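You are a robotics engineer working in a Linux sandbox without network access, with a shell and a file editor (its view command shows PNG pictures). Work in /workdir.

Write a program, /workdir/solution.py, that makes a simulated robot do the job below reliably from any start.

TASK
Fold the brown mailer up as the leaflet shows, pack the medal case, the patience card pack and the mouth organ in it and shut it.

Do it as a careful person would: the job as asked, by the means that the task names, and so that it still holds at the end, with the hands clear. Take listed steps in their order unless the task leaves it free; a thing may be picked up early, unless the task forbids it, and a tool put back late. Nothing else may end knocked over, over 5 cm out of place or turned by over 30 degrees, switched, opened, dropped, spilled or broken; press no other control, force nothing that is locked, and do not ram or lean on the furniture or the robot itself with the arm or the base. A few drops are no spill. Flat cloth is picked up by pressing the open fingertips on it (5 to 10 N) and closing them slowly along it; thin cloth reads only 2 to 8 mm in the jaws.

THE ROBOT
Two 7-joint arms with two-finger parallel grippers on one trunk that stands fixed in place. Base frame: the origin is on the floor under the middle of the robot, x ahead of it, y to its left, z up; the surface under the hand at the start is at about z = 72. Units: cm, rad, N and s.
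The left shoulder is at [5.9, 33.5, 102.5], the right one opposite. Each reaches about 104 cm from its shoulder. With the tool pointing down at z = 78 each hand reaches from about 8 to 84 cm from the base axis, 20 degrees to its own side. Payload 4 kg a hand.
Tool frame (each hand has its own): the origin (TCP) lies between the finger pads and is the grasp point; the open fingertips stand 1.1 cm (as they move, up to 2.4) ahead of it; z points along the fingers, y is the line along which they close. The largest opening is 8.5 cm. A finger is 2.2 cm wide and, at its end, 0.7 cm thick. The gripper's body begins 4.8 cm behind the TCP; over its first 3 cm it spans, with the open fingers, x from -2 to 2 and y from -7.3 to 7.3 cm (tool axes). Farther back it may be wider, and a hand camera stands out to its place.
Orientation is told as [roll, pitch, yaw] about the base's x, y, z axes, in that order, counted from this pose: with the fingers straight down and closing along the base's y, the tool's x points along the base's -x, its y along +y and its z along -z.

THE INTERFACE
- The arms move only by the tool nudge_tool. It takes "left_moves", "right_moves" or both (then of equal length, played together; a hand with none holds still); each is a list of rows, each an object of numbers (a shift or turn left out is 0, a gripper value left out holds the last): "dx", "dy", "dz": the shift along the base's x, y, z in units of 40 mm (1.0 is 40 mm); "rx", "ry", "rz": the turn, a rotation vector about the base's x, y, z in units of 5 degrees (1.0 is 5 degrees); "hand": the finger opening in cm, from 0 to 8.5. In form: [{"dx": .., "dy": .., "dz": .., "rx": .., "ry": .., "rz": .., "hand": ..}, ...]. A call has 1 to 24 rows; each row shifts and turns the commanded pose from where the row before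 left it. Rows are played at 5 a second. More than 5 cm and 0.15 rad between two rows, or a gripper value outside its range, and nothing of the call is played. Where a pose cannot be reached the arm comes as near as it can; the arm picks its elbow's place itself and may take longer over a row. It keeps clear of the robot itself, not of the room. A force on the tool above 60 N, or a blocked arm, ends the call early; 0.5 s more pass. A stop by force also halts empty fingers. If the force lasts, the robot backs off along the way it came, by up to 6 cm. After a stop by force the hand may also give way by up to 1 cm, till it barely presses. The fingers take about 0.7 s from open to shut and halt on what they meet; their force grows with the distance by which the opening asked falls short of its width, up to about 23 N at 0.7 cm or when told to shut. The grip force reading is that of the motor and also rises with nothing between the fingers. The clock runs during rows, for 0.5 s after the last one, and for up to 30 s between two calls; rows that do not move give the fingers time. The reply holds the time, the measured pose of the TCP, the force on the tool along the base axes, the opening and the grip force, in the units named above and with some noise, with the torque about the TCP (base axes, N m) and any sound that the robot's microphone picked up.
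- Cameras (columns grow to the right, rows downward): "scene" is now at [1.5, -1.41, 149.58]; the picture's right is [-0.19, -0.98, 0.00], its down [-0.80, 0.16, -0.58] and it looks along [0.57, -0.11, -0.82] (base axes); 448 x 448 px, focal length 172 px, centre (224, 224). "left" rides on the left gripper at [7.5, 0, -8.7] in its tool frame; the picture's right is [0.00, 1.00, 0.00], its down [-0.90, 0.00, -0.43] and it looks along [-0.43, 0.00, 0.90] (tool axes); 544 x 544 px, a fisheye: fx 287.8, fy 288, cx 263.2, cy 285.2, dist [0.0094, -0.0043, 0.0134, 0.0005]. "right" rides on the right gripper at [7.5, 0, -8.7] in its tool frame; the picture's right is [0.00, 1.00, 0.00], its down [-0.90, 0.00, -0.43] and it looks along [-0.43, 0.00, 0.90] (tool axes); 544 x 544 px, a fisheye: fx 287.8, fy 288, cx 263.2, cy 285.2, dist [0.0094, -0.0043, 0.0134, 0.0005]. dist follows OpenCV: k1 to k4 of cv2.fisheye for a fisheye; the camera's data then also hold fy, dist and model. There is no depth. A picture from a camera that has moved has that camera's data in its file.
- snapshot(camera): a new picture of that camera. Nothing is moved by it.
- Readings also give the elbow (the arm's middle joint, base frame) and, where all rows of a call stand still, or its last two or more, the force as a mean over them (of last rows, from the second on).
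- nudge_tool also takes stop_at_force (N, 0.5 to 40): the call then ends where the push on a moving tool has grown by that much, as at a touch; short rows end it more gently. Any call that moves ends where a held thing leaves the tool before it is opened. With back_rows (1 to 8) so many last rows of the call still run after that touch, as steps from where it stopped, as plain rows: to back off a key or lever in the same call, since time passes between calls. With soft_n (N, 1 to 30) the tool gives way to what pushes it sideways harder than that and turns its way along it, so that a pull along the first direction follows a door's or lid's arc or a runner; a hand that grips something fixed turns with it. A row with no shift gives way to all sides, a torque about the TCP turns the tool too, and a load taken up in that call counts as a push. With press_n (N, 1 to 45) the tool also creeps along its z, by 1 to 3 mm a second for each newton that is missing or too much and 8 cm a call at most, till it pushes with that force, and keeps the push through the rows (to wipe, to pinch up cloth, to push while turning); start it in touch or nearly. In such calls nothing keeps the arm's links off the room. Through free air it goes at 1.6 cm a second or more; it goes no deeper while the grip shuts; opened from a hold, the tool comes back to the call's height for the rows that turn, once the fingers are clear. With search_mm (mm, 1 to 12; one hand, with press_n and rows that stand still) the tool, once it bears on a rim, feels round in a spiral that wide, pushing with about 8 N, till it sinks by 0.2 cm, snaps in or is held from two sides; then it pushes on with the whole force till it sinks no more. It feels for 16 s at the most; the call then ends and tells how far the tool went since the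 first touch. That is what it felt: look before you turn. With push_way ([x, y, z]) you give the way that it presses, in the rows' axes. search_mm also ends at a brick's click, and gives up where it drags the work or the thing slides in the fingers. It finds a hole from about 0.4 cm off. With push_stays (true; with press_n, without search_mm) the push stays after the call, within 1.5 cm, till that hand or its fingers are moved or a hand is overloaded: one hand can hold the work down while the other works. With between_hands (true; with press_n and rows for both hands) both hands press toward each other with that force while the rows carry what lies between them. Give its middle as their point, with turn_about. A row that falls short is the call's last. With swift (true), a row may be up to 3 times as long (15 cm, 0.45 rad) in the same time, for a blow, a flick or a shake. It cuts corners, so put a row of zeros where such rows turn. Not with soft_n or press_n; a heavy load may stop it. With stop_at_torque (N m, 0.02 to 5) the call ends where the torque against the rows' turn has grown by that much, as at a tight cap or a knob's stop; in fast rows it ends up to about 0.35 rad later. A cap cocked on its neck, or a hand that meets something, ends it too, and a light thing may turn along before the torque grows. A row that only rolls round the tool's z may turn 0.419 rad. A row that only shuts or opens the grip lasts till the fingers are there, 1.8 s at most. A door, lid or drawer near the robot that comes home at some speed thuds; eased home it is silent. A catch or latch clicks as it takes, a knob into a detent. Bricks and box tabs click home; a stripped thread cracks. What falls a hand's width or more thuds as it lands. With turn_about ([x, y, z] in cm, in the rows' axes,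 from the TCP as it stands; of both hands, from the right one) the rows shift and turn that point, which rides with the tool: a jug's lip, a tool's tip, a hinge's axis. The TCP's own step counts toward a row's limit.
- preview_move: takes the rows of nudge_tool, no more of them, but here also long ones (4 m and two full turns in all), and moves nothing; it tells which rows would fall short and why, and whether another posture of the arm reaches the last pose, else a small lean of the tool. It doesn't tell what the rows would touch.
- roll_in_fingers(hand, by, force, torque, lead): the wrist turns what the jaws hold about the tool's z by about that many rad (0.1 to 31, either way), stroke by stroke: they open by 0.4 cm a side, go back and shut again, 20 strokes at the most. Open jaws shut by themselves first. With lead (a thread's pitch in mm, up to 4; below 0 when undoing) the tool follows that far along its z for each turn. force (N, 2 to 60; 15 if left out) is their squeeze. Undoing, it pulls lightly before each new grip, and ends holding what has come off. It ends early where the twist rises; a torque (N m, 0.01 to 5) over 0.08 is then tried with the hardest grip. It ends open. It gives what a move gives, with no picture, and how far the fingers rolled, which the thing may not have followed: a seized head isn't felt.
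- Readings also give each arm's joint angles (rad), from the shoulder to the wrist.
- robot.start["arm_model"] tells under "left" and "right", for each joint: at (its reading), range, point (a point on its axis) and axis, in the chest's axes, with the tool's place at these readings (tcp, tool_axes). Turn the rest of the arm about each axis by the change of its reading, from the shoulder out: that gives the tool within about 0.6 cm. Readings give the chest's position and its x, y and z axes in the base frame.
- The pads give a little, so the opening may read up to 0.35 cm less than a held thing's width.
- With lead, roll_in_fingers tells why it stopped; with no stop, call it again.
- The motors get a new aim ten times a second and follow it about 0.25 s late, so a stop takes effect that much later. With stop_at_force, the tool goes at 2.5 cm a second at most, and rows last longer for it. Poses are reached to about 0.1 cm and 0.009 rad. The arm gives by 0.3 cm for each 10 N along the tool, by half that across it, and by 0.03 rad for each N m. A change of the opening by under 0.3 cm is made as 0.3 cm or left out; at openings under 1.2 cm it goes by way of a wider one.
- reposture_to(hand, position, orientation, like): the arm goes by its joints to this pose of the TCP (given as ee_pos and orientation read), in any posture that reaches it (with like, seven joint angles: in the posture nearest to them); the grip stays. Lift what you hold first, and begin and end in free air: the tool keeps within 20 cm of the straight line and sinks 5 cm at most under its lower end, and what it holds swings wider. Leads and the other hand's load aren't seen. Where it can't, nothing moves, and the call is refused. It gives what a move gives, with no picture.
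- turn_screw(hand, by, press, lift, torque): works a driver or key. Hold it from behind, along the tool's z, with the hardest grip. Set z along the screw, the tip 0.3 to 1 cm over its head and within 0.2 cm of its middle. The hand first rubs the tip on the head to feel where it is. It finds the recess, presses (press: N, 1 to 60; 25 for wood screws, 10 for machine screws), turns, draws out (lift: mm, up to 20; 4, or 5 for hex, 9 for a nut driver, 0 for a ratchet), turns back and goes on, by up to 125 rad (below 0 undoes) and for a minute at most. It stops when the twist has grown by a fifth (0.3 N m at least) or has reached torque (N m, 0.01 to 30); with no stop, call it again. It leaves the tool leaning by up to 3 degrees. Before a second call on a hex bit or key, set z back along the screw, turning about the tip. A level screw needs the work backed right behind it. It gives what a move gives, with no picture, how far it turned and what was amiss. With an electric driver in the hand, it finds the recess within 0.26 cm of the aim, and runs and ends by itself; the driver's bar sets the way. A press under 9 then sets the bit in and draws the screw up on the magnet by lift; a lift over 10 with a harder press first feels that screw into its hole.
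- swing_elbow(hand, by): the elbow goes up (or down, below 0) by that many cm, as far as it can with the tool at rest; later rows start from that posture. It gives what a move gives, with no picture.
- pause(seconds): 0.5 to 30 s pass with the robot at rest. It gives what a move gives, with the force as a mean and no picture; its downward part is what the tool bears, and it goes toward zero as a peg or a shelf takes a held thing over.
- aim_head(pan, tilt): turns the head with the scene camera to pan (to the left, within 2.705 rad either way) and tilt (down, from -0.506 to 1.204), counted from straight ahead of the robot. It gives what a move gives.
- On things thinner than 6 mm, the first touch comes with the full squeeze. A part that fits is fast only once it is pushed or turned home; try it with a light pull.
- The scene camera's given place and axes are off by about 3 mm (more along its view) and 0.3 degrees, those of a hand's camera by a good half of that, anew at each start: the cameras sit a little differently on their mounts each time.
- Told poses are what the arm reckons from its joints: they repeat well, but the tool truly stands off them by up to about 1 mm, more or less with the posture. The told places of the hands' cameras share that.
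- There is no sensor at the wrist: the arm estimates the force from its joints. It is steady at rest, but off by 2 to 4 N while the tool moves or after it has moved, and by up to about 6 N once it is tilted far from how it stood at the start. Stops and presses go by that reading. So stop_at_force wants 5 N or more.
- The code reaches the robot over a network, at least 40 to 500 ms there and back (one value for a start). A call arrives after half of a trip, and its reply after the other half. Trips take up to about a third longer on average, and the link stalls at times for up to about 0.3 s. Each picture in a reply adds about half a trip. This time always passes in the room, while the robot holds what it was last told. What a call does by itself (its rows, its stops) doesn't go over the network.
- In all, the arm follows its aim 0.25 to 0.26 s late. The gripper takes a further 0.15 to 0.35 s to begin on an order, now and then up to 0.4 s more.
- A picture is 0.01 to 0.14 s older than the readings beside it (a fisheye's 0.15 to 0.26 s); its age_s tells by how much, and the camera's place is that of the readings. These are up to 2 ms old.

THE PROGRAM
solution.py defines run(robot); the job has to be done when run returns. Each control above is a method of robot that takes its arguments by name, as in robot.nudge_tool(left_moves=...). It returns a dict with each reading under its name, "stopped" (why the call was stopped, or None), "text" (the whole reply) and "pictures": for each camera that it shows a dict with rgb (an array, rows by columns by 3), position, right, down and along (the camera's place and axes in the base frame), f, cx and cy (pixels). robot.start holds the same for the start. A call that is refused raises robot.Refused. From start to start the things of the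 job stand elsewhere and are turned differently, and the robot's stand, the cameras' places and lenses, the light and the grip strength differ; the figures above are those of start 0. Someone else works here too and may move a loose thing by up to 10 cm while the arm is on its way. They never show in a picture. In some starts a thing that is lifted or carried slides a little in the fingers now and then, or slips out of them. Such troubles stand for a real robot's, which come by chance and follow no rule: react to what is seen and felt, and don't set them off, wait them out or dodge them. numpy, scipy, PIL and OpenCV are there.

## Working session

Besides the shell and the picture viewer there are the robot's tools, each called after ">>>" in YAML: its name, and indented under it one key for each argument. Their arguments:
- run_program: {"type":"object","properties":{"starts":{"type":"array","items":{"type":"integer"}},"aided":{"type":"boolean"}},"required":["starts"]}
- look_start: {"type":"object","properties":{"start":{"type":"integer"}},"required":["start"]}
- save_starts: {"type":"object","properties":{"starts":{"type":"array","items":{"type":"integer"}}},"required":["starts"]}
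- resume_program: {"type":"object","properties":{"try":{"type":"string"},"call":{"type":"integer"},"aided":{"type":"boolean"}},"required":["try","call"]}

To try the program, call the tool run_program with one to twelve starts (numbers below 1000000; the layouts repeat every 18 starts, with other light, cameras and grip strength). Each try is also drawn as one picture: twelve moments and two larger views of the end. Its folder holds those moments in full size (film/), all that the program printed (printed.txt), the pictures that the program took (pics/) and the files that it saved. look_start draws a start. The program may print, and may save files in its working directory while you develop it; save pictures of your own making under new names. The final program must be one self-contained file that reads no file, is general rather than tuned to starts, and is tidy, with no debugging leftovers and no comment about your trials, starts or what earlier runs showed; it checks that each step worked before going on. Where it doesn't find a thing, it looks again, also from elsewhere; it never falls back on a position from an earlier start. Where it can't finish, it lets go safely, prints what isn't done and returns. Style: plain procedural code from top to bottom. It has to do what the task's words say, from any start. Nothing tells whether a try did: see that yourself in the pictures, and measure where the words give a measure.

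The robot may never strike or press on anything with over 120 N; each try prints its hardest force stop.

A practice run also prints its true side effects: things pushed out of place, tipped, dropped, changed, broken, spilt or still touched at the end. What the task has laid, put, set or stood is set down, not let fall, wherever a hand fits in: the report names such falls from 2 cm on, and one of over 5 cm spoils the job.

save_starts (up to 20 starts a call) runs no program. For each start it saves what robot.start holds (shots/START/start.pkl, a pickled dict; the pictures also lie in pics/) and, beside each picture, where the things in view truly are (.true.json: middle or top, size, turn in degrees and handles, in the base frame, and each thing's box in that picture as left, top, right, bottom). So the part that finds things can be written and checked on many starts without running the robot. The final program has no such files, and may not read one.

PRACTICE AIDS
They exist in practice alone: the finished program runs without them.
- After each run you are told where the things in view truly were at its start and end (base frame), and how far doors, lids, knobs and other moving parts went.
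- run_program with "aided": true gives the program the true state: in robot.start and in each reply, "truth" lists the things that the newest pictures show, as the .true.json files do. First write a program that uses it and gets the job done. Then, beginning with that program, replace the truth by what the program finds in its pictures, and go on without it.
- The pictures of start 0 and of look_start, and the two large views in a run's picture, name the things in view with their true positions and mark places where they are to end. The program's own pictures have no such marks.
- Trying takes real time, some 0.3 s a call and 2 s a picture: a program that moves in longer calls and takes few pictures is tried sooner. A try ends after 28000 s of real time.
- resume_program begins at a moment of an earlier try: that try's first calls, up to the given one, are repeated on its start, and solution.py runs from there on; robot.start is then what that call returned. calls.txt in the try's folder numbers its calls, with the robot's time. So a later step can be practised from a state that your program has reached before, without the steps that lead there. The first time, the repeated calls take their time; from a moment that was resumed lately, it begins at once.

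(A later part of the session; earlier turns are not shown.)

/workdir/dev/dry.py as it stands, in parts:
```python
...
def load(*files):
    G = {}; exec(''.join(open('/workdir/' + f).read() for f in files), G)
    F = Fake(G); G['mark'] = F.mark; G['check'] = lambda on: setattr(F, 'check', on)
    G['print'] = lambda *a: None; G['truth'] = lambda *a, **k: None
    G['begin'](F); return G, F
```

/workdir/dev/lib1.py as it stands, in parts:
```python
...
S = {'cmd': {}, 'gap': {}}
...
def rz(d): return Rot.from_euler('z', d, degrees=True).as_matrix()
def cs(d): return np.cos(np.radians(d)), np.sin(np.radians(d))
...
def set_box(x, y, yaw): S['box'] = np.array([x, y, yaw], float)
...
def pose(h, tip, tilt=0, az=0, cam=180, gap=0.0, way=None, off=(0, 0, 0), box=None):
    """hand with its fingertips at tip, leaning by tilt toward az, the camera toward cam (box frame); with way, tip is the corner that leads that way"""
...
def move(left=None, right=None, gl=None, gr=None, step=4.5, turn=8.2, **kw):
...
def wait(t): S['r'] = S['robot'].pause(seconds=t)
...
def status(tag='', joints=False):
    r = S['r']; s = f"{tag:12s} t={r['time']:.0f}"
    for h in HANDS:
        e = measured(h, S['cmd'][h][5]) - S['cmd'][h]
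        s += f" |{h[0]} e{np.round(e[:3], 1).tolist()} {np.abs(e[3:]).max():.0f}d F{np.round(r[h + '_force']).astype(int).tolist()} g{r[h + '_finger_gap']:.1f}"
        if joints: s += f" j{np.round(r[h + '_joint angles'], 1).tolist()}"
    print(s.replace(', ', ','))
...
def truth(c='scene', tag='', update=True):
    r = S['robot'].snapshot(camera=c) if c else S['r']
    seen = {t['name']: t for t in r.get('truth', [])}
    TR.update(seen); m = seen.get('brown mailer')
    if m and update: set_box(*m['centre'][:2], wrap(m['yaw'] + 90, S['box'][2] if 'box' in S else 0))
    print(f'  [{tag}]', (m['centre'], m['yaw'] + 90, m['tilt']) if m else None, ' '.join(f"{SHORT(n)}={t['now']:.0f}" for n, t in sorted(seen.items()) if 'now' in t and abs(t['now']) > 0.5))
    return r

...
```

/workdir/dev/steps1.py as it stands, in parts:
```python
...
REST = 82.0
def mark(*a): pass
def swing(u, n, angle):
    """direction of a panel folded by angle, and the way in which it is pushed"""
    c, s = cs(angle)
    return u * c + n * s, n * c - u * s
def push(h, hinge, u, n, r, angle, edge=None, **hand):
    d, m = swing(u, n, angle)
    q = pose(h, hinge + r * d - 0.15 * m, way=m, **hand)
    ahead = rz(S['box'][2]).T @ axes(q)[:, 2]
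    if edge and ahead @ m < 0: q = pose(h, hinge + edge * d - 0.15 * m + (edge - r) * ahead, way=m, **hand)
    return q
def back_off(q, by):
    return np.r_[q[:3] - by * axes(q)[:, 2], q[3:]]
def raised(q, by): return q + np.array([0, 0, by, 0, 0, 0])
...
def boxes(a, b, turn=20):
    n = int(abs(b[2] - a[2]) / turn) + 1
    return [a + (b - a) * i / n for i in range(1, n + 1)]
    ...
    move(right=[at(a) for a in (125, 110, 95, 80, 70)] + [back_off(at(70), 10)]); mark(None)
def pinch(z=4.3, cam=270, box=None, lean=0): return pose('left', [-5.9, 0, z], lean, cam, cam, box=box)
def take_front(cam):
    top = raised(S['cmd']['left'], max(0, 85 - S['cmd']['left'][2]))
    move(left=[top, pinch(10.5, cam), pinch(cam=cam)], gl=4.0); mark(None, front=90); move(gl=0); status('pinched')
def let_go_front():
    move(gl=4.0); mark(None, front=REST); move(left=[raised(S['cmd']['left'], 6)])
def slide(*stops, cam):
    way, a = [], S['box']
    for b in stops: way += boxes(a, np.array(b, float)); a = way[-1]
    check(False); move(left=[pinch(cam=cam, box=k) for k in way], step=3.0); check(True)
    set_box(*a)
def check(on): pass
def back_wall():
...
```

```bash
cd /workdir; sed -i 's/^def mark(\*a): pass/def mark(*a, **k): pass/' dev/steps1.py; ls runs/023_start13 runs/023_start13/film; cat runs/023_start13/calls.txt | cut -c1-150; cat runs/023_start13/log.txt | cut -c1-250; tail -22 solution.py
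```

```text
runs/023_start13:
calls.txt
film
film.png
log.txt
pics
printed.txt
solution.py

runs/023_start13/film:
00_0s.png
01_5s.png
02_6s.png
03_6s.png
04_11s.png
05_12s.png
06_20s.png
07_20s.png
08_27s.png
09_27s.png
10_27s.png
11_32s.png
1 5.4 s nudge_tool
2 5.6 s snapshot
3 10.7 s nudge_tool
4 12.0 s nudge_tool
5 12.1 s snapshot
6 15.7 s nudge_tool
7 19.5 s nudge_tool
8 19.7 s snapshot
9 24.4 s pause
10 26.8 s nudge_tool
11 26.9 s snapshot
12 28.1 s nudge_tool
13 31.5 s nudge_tool
  [] ([62.0, 27.9, 72.1], 0.0, 0) 
  [above] ([62.0, 27.9, 72.1], 0.0, 0) 
shoved       t=11 |l e[-0.2,0.0,0.1] 0d F[1,-2,3] g0.0 j[-0.1,0.8,0.3,1.8,-0.4,0.6,0.3] |r e[-0.0,-0.0,0.3] 0d F[0,1,-1] g0.0 j[0.8,1.1,0.1,1.1,0.1,0.6,-0.5]
want [50.3 30.  25. ]
  [shoved] ([51.5, 27.4, 72.2], 24.0, 0) 
held         t=16 |l e[-0.1,-0.1,1.1] 0d F[-7,-1,23] g6.5 j[0.3,0.8,0.3,1.8,-0.4,0.6,-0.1] |r e[-0.1,0.0,0.2] 0d F[-2,3,-5] g0.0 j[1.6,1.1,0.3,1.9,-0.7,-0.8,-0.1]
front 140    t=20 |l e[0.1,-0.1,1.1] 0d F[-5,0,24] g6.3 j[0.3,0.8,0.3,1.8,-0.4,0.6,-0.1] |r e[-0.1,0.1,0.3] 0d F[-4,3,-2] g0.0 j[1.4,1.1,0.4,1.6,-0.7,-0.4,0.1]
  [front 140] ([51.7, 27.5, 72.1], 24.0, 0) FW=134
front        t=27 |l e[0.1,-0.1,1.1] 0d F[-5,0,24] g6.4 j[0.3,0.8,0.3,1.8,-0.4,0.6,-0.1] |r e[-0.0,0.0,0.1] 0d F[-2,3,-4] g0.0 j[1.6,0.9,0.3,2.0,-0.8,-0.6,0.1]
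  [] ([51.7, 27.5, 72.1], 24.0, 0) FW=77
STOPPED stopped in row 3 (left hand): the held thing left the tool; the commanded pose is now the 
le "solution.py", line 99, in run
    try: main(robot)
         ~~~~^^^^^^^
  File "solution.py", line 172, in main
    take_front(270); truth(tag='pinched', update=False)
    ~~~~~~~~~~^^^^^
  File "solution.py", line 150, in take_front
    move(left=[top, pinch(10.5, cam), pinch(cam=cam)], gl=4.0); mark(None, front=90); move(gl=0); status('pinched')
                                                                ~~~~^^^^^^^^^^^^^^^^
TypeError: mark() got an unexpected keyword argument 'front'

    way, a = [], S['box']
    for b in stops: way += boxes(a, np.array(b, float)); a = way[-1]
    check(False); move(left=[pinch(cam=cam, box=k) for k in way], step=3.0); check(True)
    set_box(*a)
def check(on): pass
def back_wall():
    hand = dict(tilt=50, az=0, cam=180)
    at = lambda a: push('left', np.array([5.9, 5.0, 0.15]), X, Z, 23.3, a, 25.3, **hand)
    hold = lambda z: pose('right', [-1, 16.4, z], 48, 90, 270, GRIP, way=DOWN)
    start = back_off(at(-4), 4.5)
    move(left=[raised(start, 12), start], right=[hold(10), hold(2)], gl=0, gr=GRIP); move(right=[hold(-0.9)]); status('held', True); mark('back')
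    move(left=[at(a) for a in np.linspace(-4, 141, 21)]); status('back 140', True); truth(tag='back 140', update=False); wait(4)
    move(left=[at(a) for a in np.linspace(141, 70, 8)[1:]] + [back_off(at(70), 5)]); mark(None)
    move(right=[hold(6)])
def main(robot):
    truth(None)
    shove(30); truth(tag='shoved')
    front_wall(); status('front', True); truth()
    take_front(270); truth(tag='pinched', update=False)
    slide((55,32,60),(57.5,27,135),cam=270); status('slid', True); truth(update=False)
    let_go_front(); truth()
    back_wall(); status('back', True); truth()
```

View /workdir/pics/leaf.png

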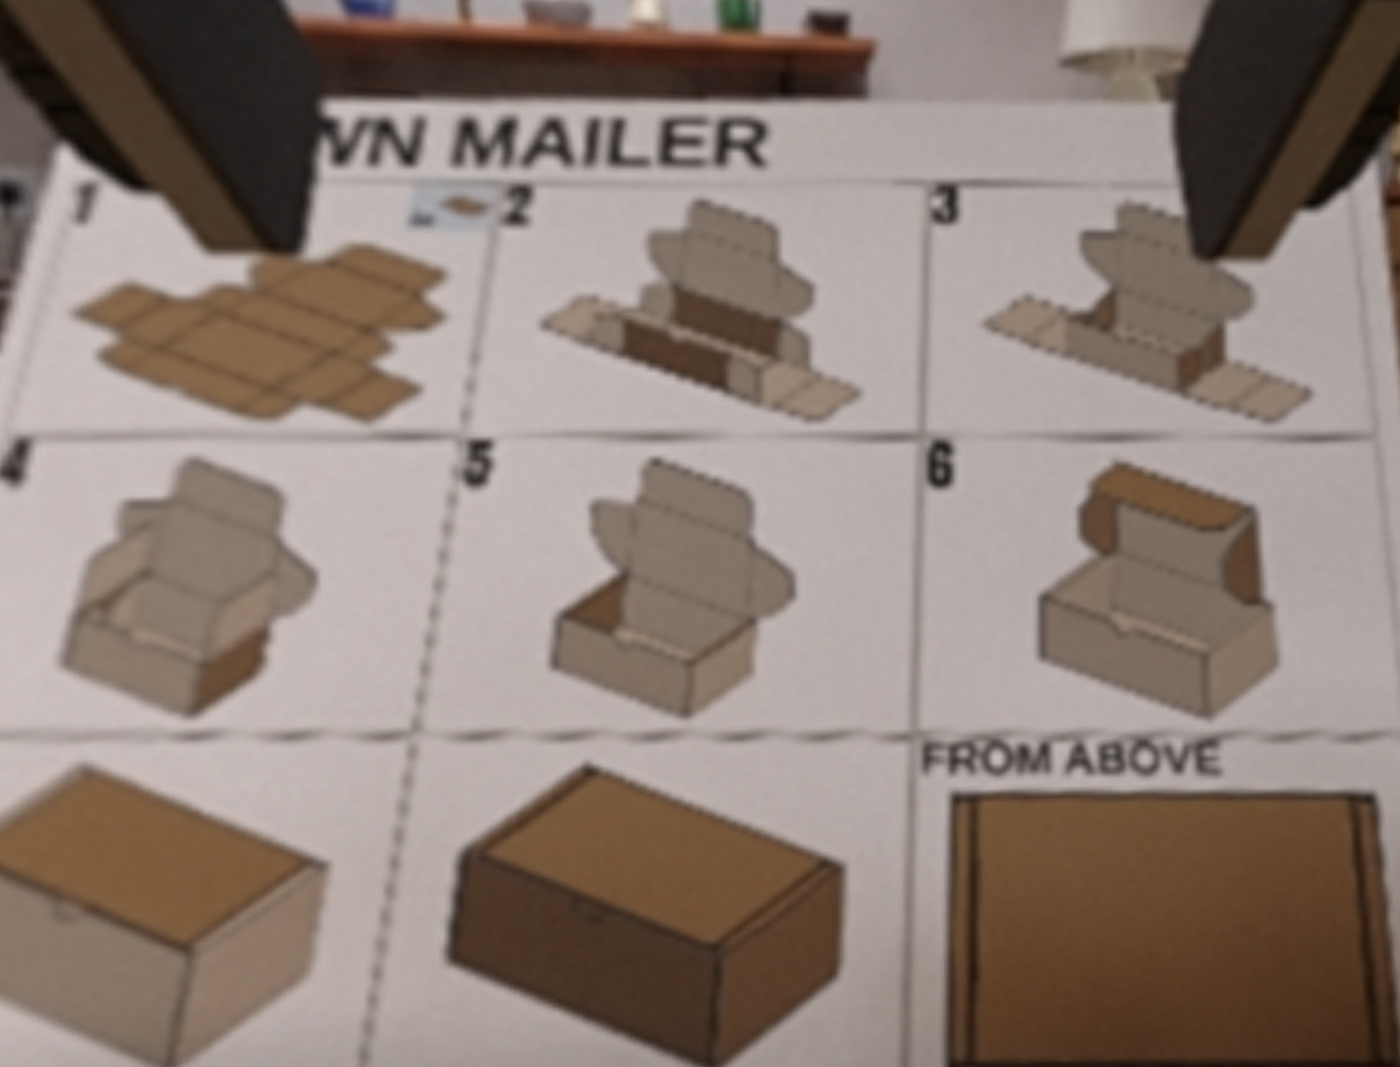

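```bash
cd /workdir; ./mk <<'E'
S['gap']={'left':4.0,'right':0}; set_box(51.7,27.5,24)
move(gl=0); status('pinched'); truth(tag='pinched', update=False)
slide((55,32,60),(57.5,27,135),cam=270); status('slid', True); truth(update=False)
let_go_front(); truth()
back_wall(); status('back', True); truth()
E
```

```text
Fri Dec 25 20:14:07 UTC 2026
```

>>> resume_program:
  try: "023_start13"
  call: 13
  aided: true

```text
start 13: the program ran to its end; ended at 61 s after 16 calls; force stops 0; side effects: none; picture: runs/024_start13/film.png
truly, at the start (base frame, cm): brown mailer middle [62.0, 27.9, 72.1], turned -90.0 degrees; medal case middle [68.6, -22.4, 74.0], turned -147.0 degrees; brown mailer inside top [62.4, 27.9, 72.3], turned -90.0 degrees; patience card pack middle [63.1, -14.3, 74.0], turned -161.0 degrees; mouth organ middle [59.0, -5.7, 74.1], turned -145.0 degrees; yellow job board middle [63.6, -14.0, 72.6], turned -151.0 degrees; brown mailer front wall middle [52.5, 27.9, 72.1], turned to 0.0 degrees (shut 90.0, open 0.0); brown mailer right front ear middle [52.6, 15.8, 72.1], turned to -0.0 degrees (shut 90.0, open 0.0); brown mailer right outer wall middle [62.0, 14.4, 72.1], turned to -0.0 degrees (shut 90.0, open 0.0); brown mailer right wall top middle [62.0, 10.4, 72.1], turned to 0.0 degrees (shut 90.0, open 0.0); brown mailer left front ear middle [52.7, 40.0, 72.1], turned to -0.0 degrees (shut 90.0, open 0.0); brown mailer right inner wall middle [62.0, 6.5, 72.1], turned to 0.0 degrees (shut 90.0, open 0.0); brown mailer back wall middle [71.6, 27.9, 72.1], turned to -0.0 degrees (shut 90.0, open 0.0); brown mailer left outer wall middle [62.1, 41.4, 72.1], turned to -0.0 degrees (shut 90.0, open 0.0); brown mailer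 right back ear middle [71.4, 15.7, 72.1], turned to 0.0 degrees (shut 90.0, open 0.0); brown mailer left wall top middle [62.1, 45.4, 72.1], turned to 0.0 degrees (shut 90.0, open 0.0)
truly, at the end (base frame, cm): brown mailer middle [57.7, 27.2, 72.1], turned 45.0 degrees; medal case middle [68.6, -22.4, 74.0], turned -147.0 degrees; brown mailer inside top [57.5, 27.5, 72.3], turned 45.0 degrees; patience card pack middle [63.1, -14.3, 74.0], turned -161.0 degrees; mouth organ middle [59.0, -5.7, 74.1], turned -145.0 degrees; brown mailer left wall top middle [45.4, 14.8, 72.2], turned to 1.0 degrees (shut 90.0, open 0.0); brown mailer left outer wall middle [48.2, 17.7, 72.1], turned to -0.0 degrees (shut 90.0, open 0.0); brown mailer left front ear middle [53.9, 13.9, 75.6], turned to -0.4 degrees (shut 90.0, open 0.0); brown mailer left inner wall middle [42.6, 12.1, 72.2], turned to -0.1 degrees (shut 90.0, open 0.0); brown mailer left back ear middle [44.3, 23.5, 75.5], turned to -0.4 degrees (shut 90.0, open 0.0); brown mailer tuck flap middle [49.4, 35.6, 93.4], turned to 1.5 degrees (shut 90.0, open 0.0); brown mailer left lid wing middle [42.9, 25.8, 84.7], turned to 0.1 degrees (shut 90.0, open 0.0); brown mailer lid middle [51.0, 33.9, 84.7], turned to 1.2 degrees (shut 90.0, open 0.0); brown mailer front wall middle [62.5, 22.5, 75.7], turned to 77.1 degrees (shut 90.0, open 0.0); brown mailer back wall middle [52.8, 32.1, 75.7], turned to 73.4 degrees (shut 90.0, open 0.0); brown mailer right lid wing middle [59.1, 42.0, 84.7], turned to 0.1 degrees (shut 90.0, open 0.0)
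truly, parts that move: brown mailer front wall turns from 90 (shut) to 0 (open) degrees: 0 at the start, 0 to 134.3 on the way, 77.1 at the end; brown mailer right front ear turns from 90 (shut) to 0 (open) degrees: -0 at the start, -0.4 to -0 on the way, -0.4 at the end; brown mailer right outer wall turns from 90 (shut) to 0 (open) degrees: -0 at the start, -0 to 0.1 on the way, 0.1 at the end; brown mailer right wall top turns from 90 (shut) to 0 (open) degrees: 0 at the start, 0 to 0.1 on the way, 0 at the end; brown mailer left front ear turns from 90 (shut) to 0 (open) degrees: -0 at the start, -0.4 to -0 on the way, -0.4 at the end; brown mailer right inner wall turns from 90 (shut) to 0 (open) degrees: 0 at the start, 0 to 0 on the way, -0 at the end; brown mailer back wall turns from 90 (shut) to 0 (open) degrees: -0 at the start, -0 to 134.4 on the way, 73.4 at the end; brown mailer left outer wall turns from 90 (shut) to 0 (open) degrees: -0 at the start, -0.1 to 0.3 on the way, -0 at the end
```

```bash
cd /workdir; ./lg
```

```text
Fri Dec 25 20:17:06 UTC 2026
runs/024_start13 29 61.1 s snapshot
pinched      t=33 |l e[0.0,0.0,0.1] 1d F[-2,-3,2] g0.3 |r e[0.0,0.0,-0.0] 0d F[-2,3,-4] g0.0
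  [pinched] ([51.8, 27.5, 72.2], 24.0, 0) FW=90
slid         t=38 |l e[0.0,-0.0,0.1] 0d F[-2,-2,2] g0.3 j[0.5,0.9,0.6,1.4,-0.5,1.0,-0.6] |r e[0.0,0.0,-0.0] 0d F[-2,3,-4] g0.0 j[1.6,0.9,0.3,2.0,-0.8,-0.6,0.1]
  [] ([57.6, 27.1, 72.3], 135.0, 1) FW=89
  [] ([57.6, 27.1, 72.2], 135.0, 0) FW=77
held         t=46 |l e[-0.0,-0.1,0.2] 1d F[-1,3,0] g0.0 j[-2.0,1.4,-0.9,2.2,0.5,0.5,1.7] |r e[0.1,0.2,1.1] 1d F[-5,-1,12] g6.3 j[1.0,1.0,0.1,2.0,-0.1,-0.7,-0.1]
back 140     t=52 |l e[0.0,0.0,0.1] 1d F[0,2,2] g0.0 j[-0.6,0.9,-0.9,2.0,-0.1,-0.1,1.0] |r e[0.1,0.2,1.1] 1d F[-5,-1,13] g6.2 j[1.0,1.0,0.1,2.0,-0.1,-0.7,-0.1]
  [back 140] ([57.8, 27.2, 72.2], 135.0, 0) BW=134 FW=77 LWT=1 L=8 TF=3
STOPPED stopped in row 2 (right hand): the held thing left the tool; the commanded pose is now the
back         t=61 |l e[0.1,0.0,0.1] 1d F[-1,0,1] g0.0 j[-1.9,0.8,-1.6,2.3,0.0,0.5,1.3] |r e[-0.0,0.0,-0.0] 0d F[-2,3,-6] g5.9 j[1.0,0.8,0.1,2.1,-0.1,-0.6,-0.0]
  [] ([57.7, 27.2, 72.1], 135.0, 0) BW=73 FW=77 LWT=1 L=1 TF=2
```

View /workdir/runs/024_start13/film.png

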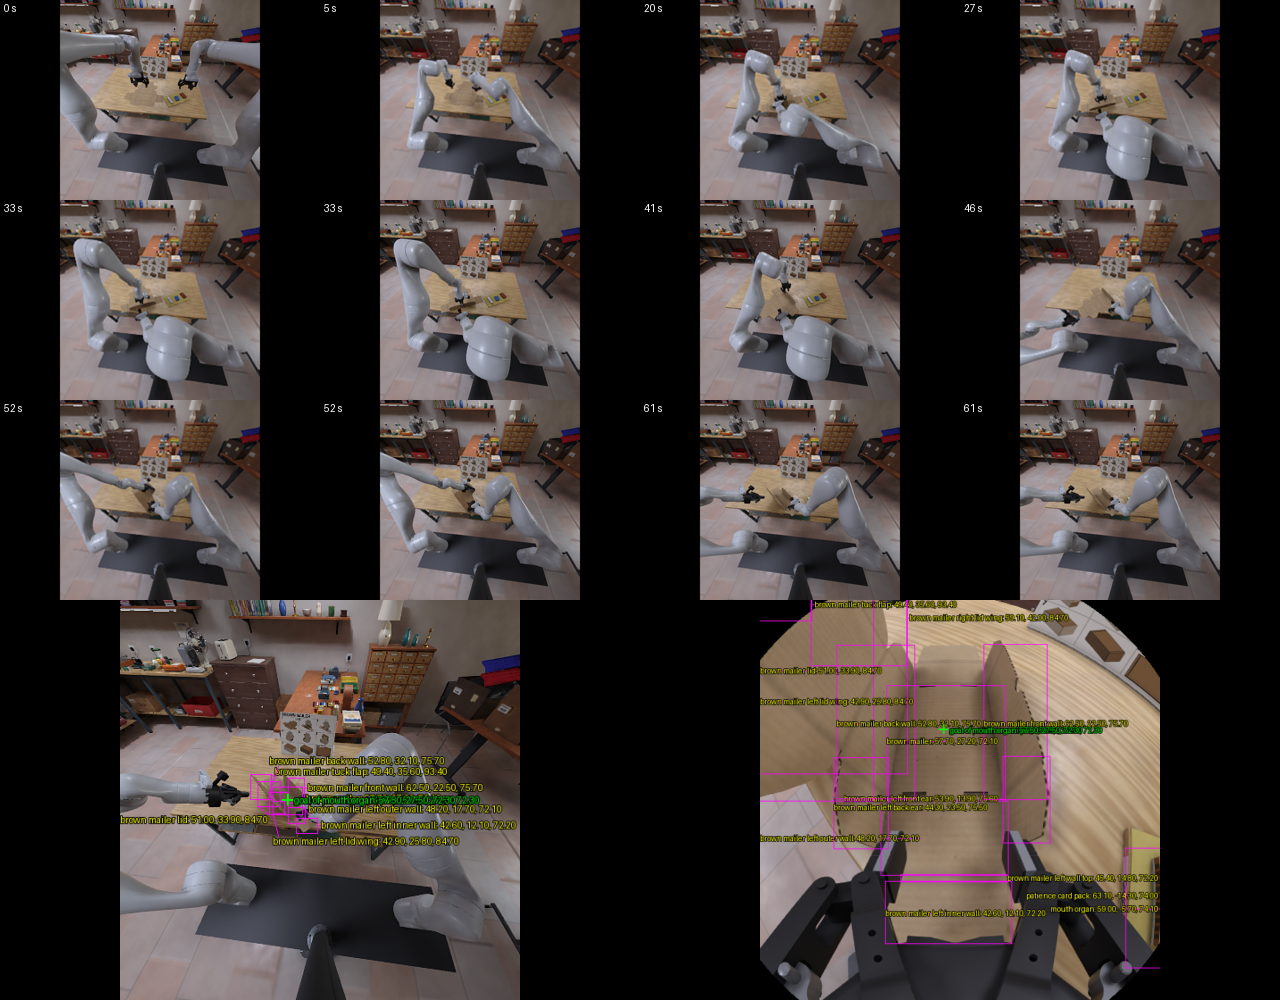

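```bash
cd /workdir; python3 - <<'E'
s=open('dev/steps1.py').read()
s=s.replace("def pinch(z=4.3, cam=270, box=None, lean=0): return pose('left', [-5.9, 0, z], lean, cam, cam, box=box)",
"def pinch(z=4.3, cam=270, box=None, lean=0, y=0): return pose('left', [-5.9, y, z], lean, cam, cam, box=box)")
s=s[:s.index('def take_front')]+'''def take_front(cam, y=0, lean=0):
    S['grip'] = dict(cam=cam, y=y, lean=lean)
    top = raised(S['cmd']['left'], max(0, 85 - S['cmd']['left'][2]))
    move(left=[top, back_off(pinch(**S['grip']), 6.5), pinch(**S['grip'])], gl=4.0); mark(None, front=90); move(gl=0); status('pinched')
def let_go_front():
    move(gl=4.0); mark(None, front=REST); move(left=[back_off(S['cmd']['left'], 6.5)])
def slide(*stops):
    way, a = [], S['box']
    for b in stops: way += boxes(a, np.array(b, float)); a = way[-1]
    check(False); move(left=[pinch(box=k, **S['grip']) for k in way], step=3.0); check(True)
    set_box(*a)
'''+s[s.index('def check(on)'):]
s+='''def ears(side):
    hand = dict(tilt=55, az=90 * side, cam=180)
    for end, lean in ((-1, 90), (1, 77)):
        up, inward = swing(end * X, Z, lean)
        hinge = np.array([5.9 * end, 9.48 * side, 0.15]) + 3.3 * up
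        at = lambda a: push('right', hinge, side * Y, inward, 3.9, a, 5.3, **hand)
        name = ('front' if end < 0 else 'back') + 'ear' + ('L' if side > 0 else 'R')
        move(right=[back_off(at(-22), 6), at(-22)], gr=0); mark(name)
        move(right=[at(a) for a in range(-10, 151, 10)]); status(name); truth(tag=name, update=False); wait(4)
        move(right=[at(120), at(90), back_off(at(80), 7)]); mark(None)
    truth(tag='ears', update=False)
def side_wall(side):
    out = side * Y
    def finger(tip, tilt, way):
        """the hand with the end of its inner finger at tip"""
        q = pose('right', tip, tilt, 90 * side, 180, WIDE)
        c, s = cs(tilt); inner = -out * c + Z * s
        q[:3] -= rz(S['box'][2]) @ inner * (WIDE / 2 + 0.35 + 0.35 * np.clip(12 * inner @ way, -1, 1))
        return q
    def lift(a):
        d, m = swing(out, Z, a); tilt = np.interp(a, [0, 90], [60, 55])
        return finger(9.82 * out + 0.15 * Z + 12.6 * d - 0.15 * m, tilt, m)
    def roll(a):
        d, m = swing(Z, -out, a)
        return finger(np.interp(a, [0, 90], [9.8, 9.2]) * out + 7.45 * Z + np.interp(a, [0, 90, 160], [5.3, 4.8, 4.8]) * d - 0.15 * m, np.interp(a, [0, 90, 160], [55, 25, 0]), m)
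    n = 'L' if side > 0 else 'R'
    start = back_off(lift(-14), 4)
    move(right=[raised(start, 14), start, lift(-14)], gr=WIDE); mark('outer' + n); status('under')
    move(right=[lift(a) for a in range(-10, 91, 10)]); status('lifted', True); truth(tag='lifted', update=False); mark(None, **{'outer' + n: 90}); check(False)
    for stretch in ((15, 30, 45, 60, 75, 90), (105, 120, 135, 150, 160)):
        move(right=[roll(a) for a in stretch], step=1.5); status('roll', True); truth(tag='roll', update=False)
    move(right=[pose('right', 9.48 * out + 2.6 * Z, 0, 0, 180, WIDE)], step=1.5); truth(tag='centred', update=False)
    move(gr=0); status('squeezed'); truth(tag='squeezed', update=False)
    move(gr=4); move(right=[raised(S['cmd']['right'], 8)]); truth(tag='side', update=False)
WIDE = 6.0
'''
open('dev/steps1.py','w').write(s)
E
cat > /tmp/t1.py <<'E'
import sys; sys.path.insert(0,'/workdir/dev')
from dry import *
G,F=load('dev/lib1.py','dev/steps1.py')
exec('''
set_box(57.5,27,135)
S['robot'].on=False; back_wall(); S['robot'].on=True; mark(None,front=77,back=74)
take_front(270,-3,10)
slide((54,27,135))
ears(1)
side_wall(1)
''',G)
cv2.imwrite('/workdir/pics/dry.png',np.vstack(F.pics))
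E
python3 /tmp/t1.py
```

```text
  6 t=23 n=17 l:31-64 l:flap/finger=-0.0@6 l:flap/pad=-0.0@6 l:flap/pivot=-0.0@7 l:flap/knuckle=-0.0@7 l:lid/pad=0.06@6 l:flap/elbow=-0.0@8 l:lid/finger=-0.0@6 l:flap/palm=-0.0@7 l:flap/smallbox=0.27@8 l:front/pad=0.21@16 
  7 t=24 n=1 l:63-63 l:front/pivot=0.52@0 l:front/finger=0.54@0 l:front/pad=-0.0@0 l:front/knuckle=0.42@0 
  8 t=25 n=2 l:59-61  
  9 t=29 n=14 r:32-39 l:front/pivot=0.52@0 l:front/finger=0.54@0 l:front/pad=-0.0@13 l:front/knuckle=0.42@0 r:frontearL/finger=0.14@1 r:frontearL/pad=-0.0@0 
 10 t=33 n=17 r:37-44 angle=-150.0@16 l:front/pivot=0.52@0 l:front/finger=0.54@0 l:front/pad=-0.0@16 l:front/knuckle=0.42@0 finger,pad
 11 t=39 n=4 r:34-43 angle=-120.0@0 l:front/pivot=0.52@0 l:front/finger=0.54@0 l:front/pad=-0.0@3 l:front/knuckle=0.42@0 pad
 12 t=40 n=5 r:34-42 l:front/pivot=0.52@0 l:front/finger=0.54@0 l:front/pad=-0.0@4 l:front/knuckle=0.42@0 
 13 t=45 n=17 r:40-45 angle=-147.89@16 l:front/pivot=0.52@0 l:front/finger=0.54@0 l:front/pad=-0.0@16 l:front/knuckle=0.42@0 r:wingL/smallbox=-0.0@16 finger,pad
 14 t=50 n=4 r:36-44 angle=-118.81@0 l:front/pivot=0.52@0 l:front/finger=0.54@0 l:front/pad=-0.0@3 l:front/knuckle=0.42@0 pad
 15 t=53 n=8 r:23-33! l:front/pivot=0.52@0 l:front/finger=0.54@0 l:front/pad=-0.0@7 l:front/knuckle=0.42@0 r:innerL/pivot=-0.0@7 r:innerL/elbow=0.26@7 r:innerL/finger=0.57@7 r:innerL/knuckle=0.52@7 r:table/pad=-3.65@7 
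 16 t=56 n=11 r:29-39 angle=-90.0@10 l:front/pivot=0.52@0 l:front/finger=0.54@0 l:front/pad=-0.0@10 l:front/knuckle=0.42@0 r:innerL/pivot=0.27@0 r:innerL/knuckle=0.35@0 r:table/pad=-2.79@0 finger,pad
 17 t=58 n=6 r:42-57  
 18 t=59 n=5 r:59-67  
 19 t=60 n=1 r:68-68  
 20 t=61 n=1 r:68-68  
 21 t=62 n=1 r:68-68  
 22 t=63 n=2 r:68-69  
```

```bash
cd /workdir; python3 - <<'E'
s=open('dev/steps1.py').read()
s=s.replace("""    hand = dict(tilt=55, az=90 * side, cam=180)
    for end, lean in ((-1, 90), (1, 77)):""","""    for end, lean in ((-1, 90), (1, 77)):""")
s=s.replace("""        at = lambda a: push('right', hinge, side * Y, inward, 3.9, a, 5.3, **hand)
""","""        def at(a):
            skew = side * np.interp(a, [0, 90], [0, 16]) * (end > 0)
            return push('right', hinge, side * Y, inward, 3.9, a, 5.3, tilt=55, az=90 * side + skew, cam=180 + skew)
""")
s=s.replace("move(right=[back_off(at(-22), 6), at(-22)], gr=0); mark(name)","move(right=[back_off(at(-22), 5), at(-22)], gr=0); mark(name)")
s=s.replace("0.15 * Z + 12.6 * d","0.15 * Z + np.interp(a, [0, 30], [13.8, 12.6]) * d")
s=s.replace("""    start = back_off(lift(-14), 4)
    move(right=[raised(start, 14), start, lift(-14)], gr=WIDE)""","""    start = lift(-8) + np.r_[rz(S['box'][2]) @ out * 2.5, 0, 0, 0]
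    move(right=[raised(start, 7), start, lift(-8)], gr=WIDE)""")
s=s.replace("for a in range(-10, 91, 10)]); status('lifted'","for a in range(0, 91, 10)]); status('lifted'")
s=s.replace("""    top = raised(S['cmd']['left'], max(0, 85 - S['cmd']['left'][2]))
    move(left=[top, back_off""","""    top = [raised(q, max(0, 72 + over - q[2])) for q in (S['cmd']['left'], back_off(pinch(**S['grip']), 6.5))]
    move(left=top + [back_off""").replace("def take_front(cam, y=0, lean=0):","def take_front(cam, y=0, lean=0, over=13):")
open('dev/steps1.py','w').write(s)
E
sed -i 's/take_front(270,-3,10)/take_front(270,-3,10,29)/' /tmp/t1.py; python3 /tmp/t1.py | sed 's/l:front\/[a-z]*=[-0-9.]*@[0-9]* //g'
```

```text
  6 t=24 n=21 l:33-69 
  7 t=25 n=1 l:63-63 
  8 t=26 n=2 l:59-61  
  9 t=30 n=14 r:33-39 r:frontearL/pad=-0.0@3 r:frontearL/finger=-0.0@1 
 10 t=34 n=17 r:37-44 angle=-150.0@16 pad,finger
 11 t=39 n=4 r:34-43 angle=-120.0@0 pad
 12 t=41 n=5 r:35-42 
 13 t=45 n=17 r:39-45 angle=-147.89@16 r:frontearL/knuckle=0.18@14 pad,finger
 14 t=51 n=4 r:34-44 angle=-118.81@0 r:frontearL/knuckle=0.18@0 pad
 15 t=53 n=6 r:25-31! r:innerL/finger=0.31@5 
 16 t=56 n=10 r:29-39 angle=-90.0@9 pad,finger
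 17 t=58 n=6 r:42-57  
 18 t=60 n=5 r:59-67  
 19 t=60 n=1 r:68-68  
 20 t=61 n=1 r:68-68  
 21 t=62 n=1 r:68-68  
 22 t=64 n=2 r:68-69  
```

```bash
cd /workdir; sed -i 's/\[0, 90\], \[0, 16\]/[0, 90], [0, 13]/' dev/steps1.py; ./mk <<'E'
S['gap']={'left':0,'right':6}; set_box(57.7,27.2,135)
move(right=[back_off(S['cmd']['right'], 7)], gr=0)
take_front(270,-3,10,29); truth(tag='pinched', update=False)
slide((54,27,135)); truth(update=False)
ears(1)
side_wall(1)
truth('right',update=False)
E
```

```text
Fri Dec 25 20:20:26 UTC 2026
```

>>> resume_program:
  try: "024_start13"
  call: 29
  aided: true

```text
start 13: the program ran to its end; ended at 115 s after 33 calls; force stops 0; side effects: post box front is still touched; picture: runs/025_start13/film.png
truly, at the start (base frame, cm): brown mailer middle [62.0, 27.9, 72.1], turned -90.0 degrees; medal case middle [68.6, -22.4, 74.0], turned -147.0 degrees; brown mailer inside top [62.4, 27.9, 72.3], turned -90.0 degrees; patience card pack middle [63.1, -14.3, 74.0], turned -161.0 degrees; mouth organ middle [59.0, -5.7, 74.1], turned -145.0 degrees; yellow job board middle [63.6, -14.0, 72.6], turned -151.0 degrees; brown mailer front wall middle [52.5, 27.9, 72.1], turned to 0.0 degrees (shut 90.0, open 0.0); brown mailer right front ear middle [52.6, 15.8, 72.1], turned to -0.0 degrees (shut 90.0, open 0.0); brown mailer right outer wall middle [62.0, 14.4, 72.1], turned to -0.0 degrees (shut 90.0, open 0.0); brown mailer right wall top middle [62.0, 10.4, 72.1], turned to 0.0 degrees (shut 90.0, open 0.0); brown mailer left front ear middle [52.7, 40.0, 72.1], turned to -0.0 degrees (shut 90.0, open 0.0); brown mailer right inner wall middle [62.0, 6.5, 72.1], turned to 0.0 degrees (shut 90.0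, open 0.0); brown mailer back wall middle [71.6, 27.9, 72.1], turned to -0.0 degrees (shut 90.0, open 0.0); brown mailer left outer wall middle [62.1, 41.4, 72.1], turned to -0.0 degrees (shut 90.0, open 0.0); brown mailer right back ear middle [71.4, 15.7, 72.1], turned to 0.0 degrees (shut 90.0, open 0.0); brown mailer left wall top middle [62.1, 45.4, 72.1], turned to 0.0 degrees (shut 90.0, open 0.0)
truly, at the end (base frame, cm): brown mailer middle [53.9, 26.9, 72.2], turned 45.0 degrees; medal case middle [68.6, -22.4, 74.0], turned -147.0 degrees; brown mailer inside top [53.6, 27.2, 72.3], turned 45.0 degrees; patience card pack middle [63.1, -14.3, 74.0], turned -161.0 degrees; mouth organ middle [59.0, -5.7, 74.1], turned -145.0 degrees; brown mailer front wall middle [58.1, 22.8, 75.8], turned to 89.6 degrees (shut 90.0, open 0.0); brown mailer left inner wall middle [45.6, 18.5, 80.5], turned to 62.9 degrees (shut 90.0, open 0.0); brown mailer left wall top middle [43.6, 16.5, 78.0], turned to 30.3 degrees (shut 90.0, open 0.0); brown mailer right front ear middle [66.7, 31.4, 75.7], turned to -0.4 degrees (shut 90.0, open 0.0); brown mailer left front ear middle [49.5, 17.8, 75.7], turned to 86.3 degrees (shut 90.0, open 0.0); brown mailer left back ear middle [43.4, 23.4, 76.4], turned to 80.6 degrees (shut 90.0, open 0.0); brown mailer left outer wall middle [45.3, 18.2, 74.9], turned to 49.2 degrees (shut 90.0, open 0.0); brown mailer left lid wing middle [37.8, 26.7, 84.0], turned to 0.1 degrees (shut 90.0, open 0.0); brown mailer right outer wall middle [63.4, 36.6, 72.2], turned to 0.3 degrees (shut 90.0, open 0.0); brown mailer back wall middle [48.6, 32.1, 75.5], turned to 65.7 degrees (shut 90.0, open 0.0); brown mailer lid middle [45.8, 34.9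, 84.0], turned to -0.6 degrees (shut 90.0, open 0.0)
truly, parts that move: brown mailer front wall turns from 90 (shut) to 0 (open) degrees: 0 at the start, 0 to 90.1 on the way, 89.6 at the end; brown mailer right front ear turns from 90 (shut) to 0 (open) degrees: -0 at the start, -0.4 to -0 on the way, -0.4 at the end; brown mailer right outer wall turns from 90 (shut) to 0 (open) degrees: -0 at the start, -0 to 0.3 on the way, 0.3 at the end; brown mailer right wall top turns from 90 (shut) to 0 (open) degrees: 0 at the start, 0 to 0 on the way, 0 at the end; brown mailer left front ear turns from 90 (shut) to 0 (open) degrees: -0 at the start, -0.4 to 147.8 on the way, 86.3 at the end; brown mailer right inner wall turns from 90 (shut) to 0 (open) degrees: 0 at the start, 0 to 0 on the way, -0 at the end; brown mailer back wall turns from 90 (shut) to 0 (open) degrees: -0 at the start, -0 to 134.4 on the way, 65.7 at the end; brown mailer left outer wall turns from 90 (shut) to 0 (open) degrees: -0 at the start, -0.1 to 90.3 on the way, 49.2 at the end
```

```bash
cd /workdir; ./lg
```

```text
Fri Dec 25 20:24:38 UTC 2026
runs/025_start13 62 115.0 s snapshot
pinched      t=69 |l e[-0.0,-0.1,0.1] 0d F[-2,-1,4] g0.3 |r e[-0.0,-0.0,0.0] 0d F[-2,3,-5] g0.0
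  [pinched] ([57.7, 27.2, 72.1], 135.0, 0) BW=70 FW=90 LWT=1
  [] ([54.0, 27.0, 72.1], 135.0, 0) BW=68 FW=90 LWT=1
frontearL    t=78 |l e[-0.0,-0.1,0.1] 0d F[3,-1,5] g0.3 |r e[0.1,0.0,0.0] 0d F[-4,3,-5] g0.0
  [frontearL] ([54.0, 26.9, 72.2], 135.0, 0) BW=68 FW=90 LFE=148 LWT=1
backearL     t=90 |l e[-0.1,-0.1,0.1] 0d F[1,-1,5] g0.3 |r e[0.0,-0.0,0.1] 0d F[-2,3,-2] g0.0
  [backearL] ([54.0, 27.1, 72.1], 135.0, 0) BW=66 FW=90 LBE=140 LFE=85 LWT=1
  [ears] ([54.0, 27.0, 72.2], 135.0, 0) BW=66 FW=90 LBE=81 LFE=85 LWT=1
under        t=99 |l e[-0.1,-0.1,0.1] 0d F[-1,-1,6] g0.3 |r e[0.0,0.0,0.0] 0d F[-3,4,-5] g6.0
lifted       t=102 |l e[-0.1,-0.1,0.1] 0d F[0,-1,5] g0.3 j[-0.1,0.9,-0.2,1.3,0.1,1.0,-0.9] |r e[0.1,0.0,0.1] 0d F[-3,2,-4] g6.0 j[0.9,0.8,-0.1,2.1,-0.3,-0.8,-1.3]
  [lifted] ([54.0, 27.0, 72.2], 135.0, 0) BW=66 FW=90 LBE=87 LFE=89 LIW=6 LOW=85 LWT=6
roll         t=104 |l e[-0.0,-0.0,0.1] 0d F[1,-1,6] g0.3 j[-0.1,0.9,-0.2,1.3,0.1,1.0,-0.9] |r e[0.0,0.1,0.2] 0d F[-3,2,0] g6.1 j[1.2,0.9,0.4,1.4,-0.6,0.5,-1.3]
  [roll] ([54.1, 27.1, 72.1], 135.0, 0) BW=66 FW=90 LBE=99 LFE=90 LIW=26 LOW=90 LWT=63
roll         t=106 |l e[-0.3,-0.4,0.1] 0d F[-4,-3,5] g0.3 j[-0.0,0.9,-0.2,1.3,0.1,1.0,-0.9] |r e[0.6,0.5,1.2] 1d F[6,6,8] g6.3 j[1.1,1.1,0.5,0.9,-0.5,1.2,-1.5]
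  [roll] ([53.8, 26.7, 72.1], 135.0, 0) BW=65 FW=90 LBE=89 LFE=90 LIW=101 LOW=89 LWT=36
  [centred] ([53.8, 26.7, 72.1], 135.0, 0) BW=65 FW=90 LBE=89 LFE=90 LIW=105 LOW=89 LWT=34
squeezed     t=109 |l e[-0.5,-0.6,0.1] 0d F[-6,-4,7] g0.3 |r e[0.7,0.6,1.2] 1d F[8,9,8] g4.3
  [squeezed] ([53.5, 26.5, 72.1], 136.0, 0) BW=65 FW=89 LBE=89 LFE=90 LIW=109 LOW=89 LWT=31
STOPPED stopped in row 2 (right hand): the held thing left the tool; the commanded pose is now the
  [side] ([53.9, 26.9, 72.2], 135.0, 0) BW=66 FW=90 LBE=81 LFE=86 LIW=63 LOW=50 LWT=30 L=-1
  [] ([53.9, 26.9, 72.2], 135.0, 0) BW=66 FW=90 LBE=81 LFE=86 LIW=63 LOW=49 LWT=30 L=-1
```

```bash
cd /workdir; sed -n '30,62p' runs/025_start13/calls.txt | tr '\n' ';'; ls runs/025_start13/pics | tail -4
```

```text
30 62.2 s nudge_tool;31 67.8 s nudge_tool;32 69.2 s nudge_tool;33 69.4 s snapshot;34 70.6 s nudge_tool;35 70.8 s snapshot;36 74.4 s nudge_tool;37 78.5 s nudge_tool;38 78.6 s snapshot;39 83.3 s pause;40 84.8 s nudge_tool;41 86.4 s nudge_tool;42 90.4 s nudge_tool;43 90.6 s snapshot;44 95.3 s pause;45 96.7 s nudge_tool;46 96.8 s snapshot;47 98.9 s nudge_tool;48 101.6 s nudge_tool;49 101.7 s snapshot;50 103.7 s nudge_tool;51 103.9 s snapshot;52 106.1 s nudge_tool;53 106.2 s snapshot;54 107.1 s nudge_tool;55 107.2 s snapshot;56 109.2 s nudge_tool;57 109.4 s snapshot;58 112.0 s nudge_tool;59 113.9 s nudge_tool;60 114.7 s nudge_tool;61 114.8 s snapshot;62 115.0 s snapshot;078_scene.json
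078_scene.png
079_right.json
079_right.png
```

View /workdir/runs/025_start13/film.png

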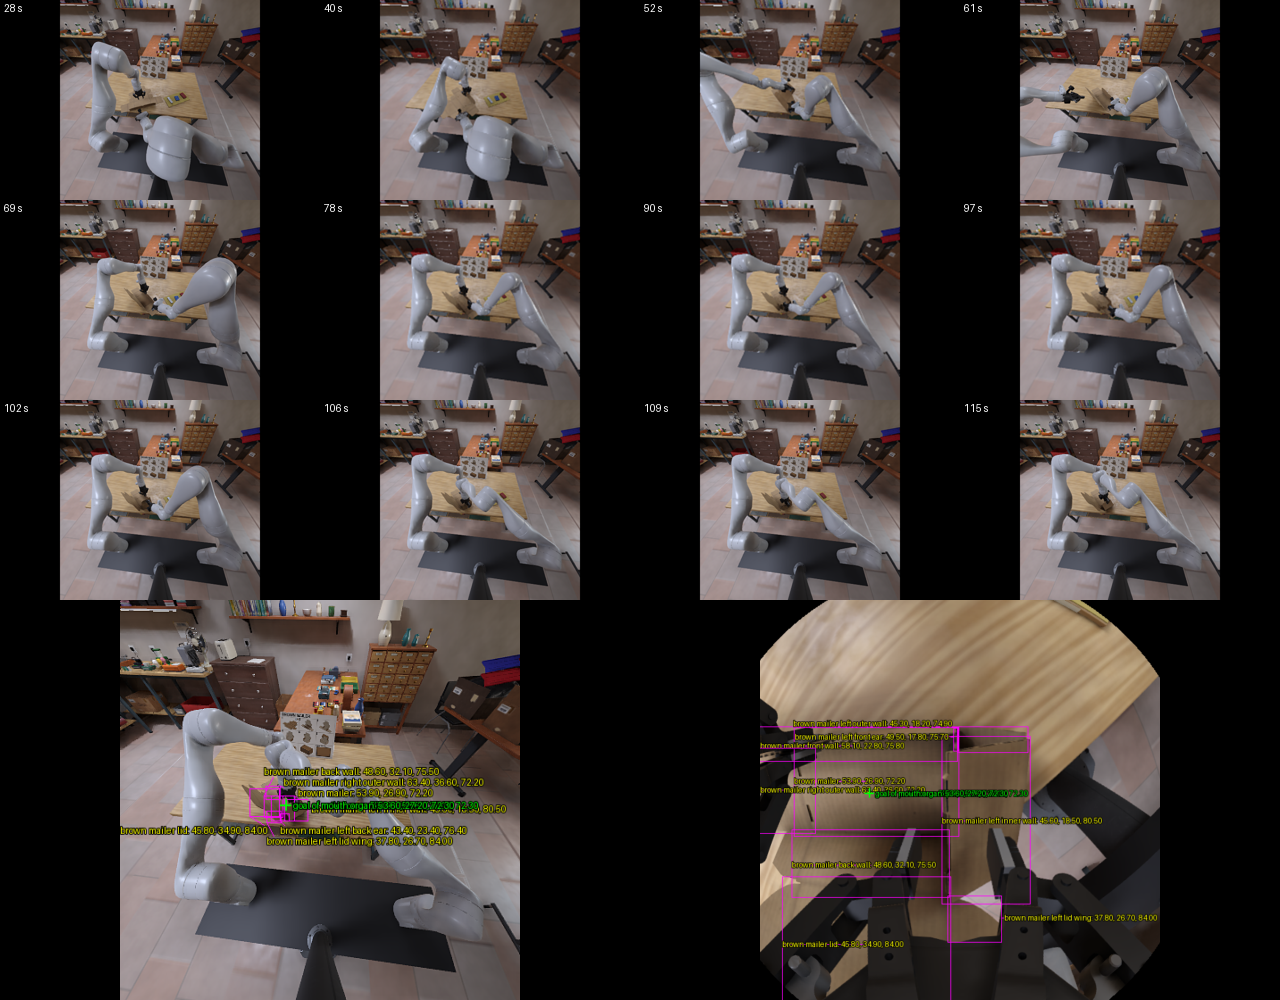

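```bash
cd /workdir; ls runs/025_start13/pics/*.png | sed 's/.*\///' | tail -32 | tr '\n' ' '; cat > dev/sheet.py <<'E'
import sys,cv2,numpy as np,glob
d=sorted(glob.glob('/workdir/runs/'+sys.argv[1]+'*'))[-1]
ims=[]
for n in sys.argv[2:]:
    f=glob.glob(f'{d}/pics/{int(n):03d}_*.png')[0]; im=cv2.imread(f); im=cv2.resize(im,(544,544)); cv2.putText(im,f.split('/')[-1][:-4],(5,20),0,0.6,(0,255,255),2); ims.append(im)
w=2 if len(ims) in (2,4) else min(3,len(ims))
while len(ims)%w: ims.append(ims[0]*0)
cv2.imwrite('/workdir/pics/s.png',np.vstack([np.hstack(ims[i:i+w]) for i in range(0,len(ims),w)]))
E
```

```text
041_scene.png 046_scene.png 048_scene.png 052_scene.png 059_scene.png 063_scene.png 066_scene.png 068_scene.png 070_scene.png 072_scene.png 074_scene.png 078_scene.png 079_right.png 
```

```bash
cd /workdir; cat >> dev/steps1.py <<'E'
def take_flap(side, lean=15):
    cam = 180 + 90 * side
    def at(a, r=22.3): return pose('left', np.array([5.9, -3 * side, 0.15]) + r * swing(X, Z, a)[0], lean, cam, cam)
    start = at(70, 21.5)
    move(left=[raised(S['cmd']['left'], max(0, 101 - S['cmd']['left'][2])), raised(start, 8), start], gl=8.5)
    check(False); move(left=[at(80), at(90)], gl=4); move(gl=0); mark(None, back=90); check(True); status('flap held')
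E
sed -i "s/status('roll', True); truth(tag='roll', update=False)/status('roll', True); truth('right', tag='roll', update=False)/; s/status('squeezed'); truth(tag/status('squeezed'); truth('right', tag/" dev/steps1.py
cat > /tmp/t1.py <<'E'
import sys; sys.path.insert(0,'/workdir/dev')
from dry import *
G,F=load('dev/lib1.py','dev/steps1.py')
exec('''
set_box(57.5,27,135)
S['robot'].on=False; back_wall(); mark(None,front=77,back=68)
take_front(270,-3,10,29)
slide((54,27,135))
ears(1); S['robot'].on=True
let_go_front(); take_flap(1)
side_wall(1)
''',G)
E
python3 /tmp/t1.py | sed 's/l:fl*[aponrt]*\/[a-z]*=[-0-9.]*@[0-9]* //g'
./mk <<'E'
S['gap']={'left':0,'right':0}; set_box(54,27,135)
let_go_front(); take_flap(1); truth(update=False)
side_wall(1)
truth('right',update=False)
E
```

```text
 15 t=52 n=1 l:59-59  
 16 t=53 n=2 l:60-61  
 17 t=56 n=11 l:53-66  
 18 t=57 n=2 l:56-58  
 19 t=58 n=1 l:58-58  
 20 t=60 n=6 r:25-31! r:innerL/finger=0.31@5 
 21 t=63 n=10 r:29-39 angle=-90.0@9 pad,finger
 22 t=65 n=6 r:42-57  
 23 t=67 n=5 r:59-67  
 24 t=68 n=1 r:68-68  
 25 t=69 n=1 r:68-68  
 26 t=70 n=1 r:68-68  
 27 t=71 n=2 r:68-69  
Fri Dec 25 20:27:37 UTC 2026
```

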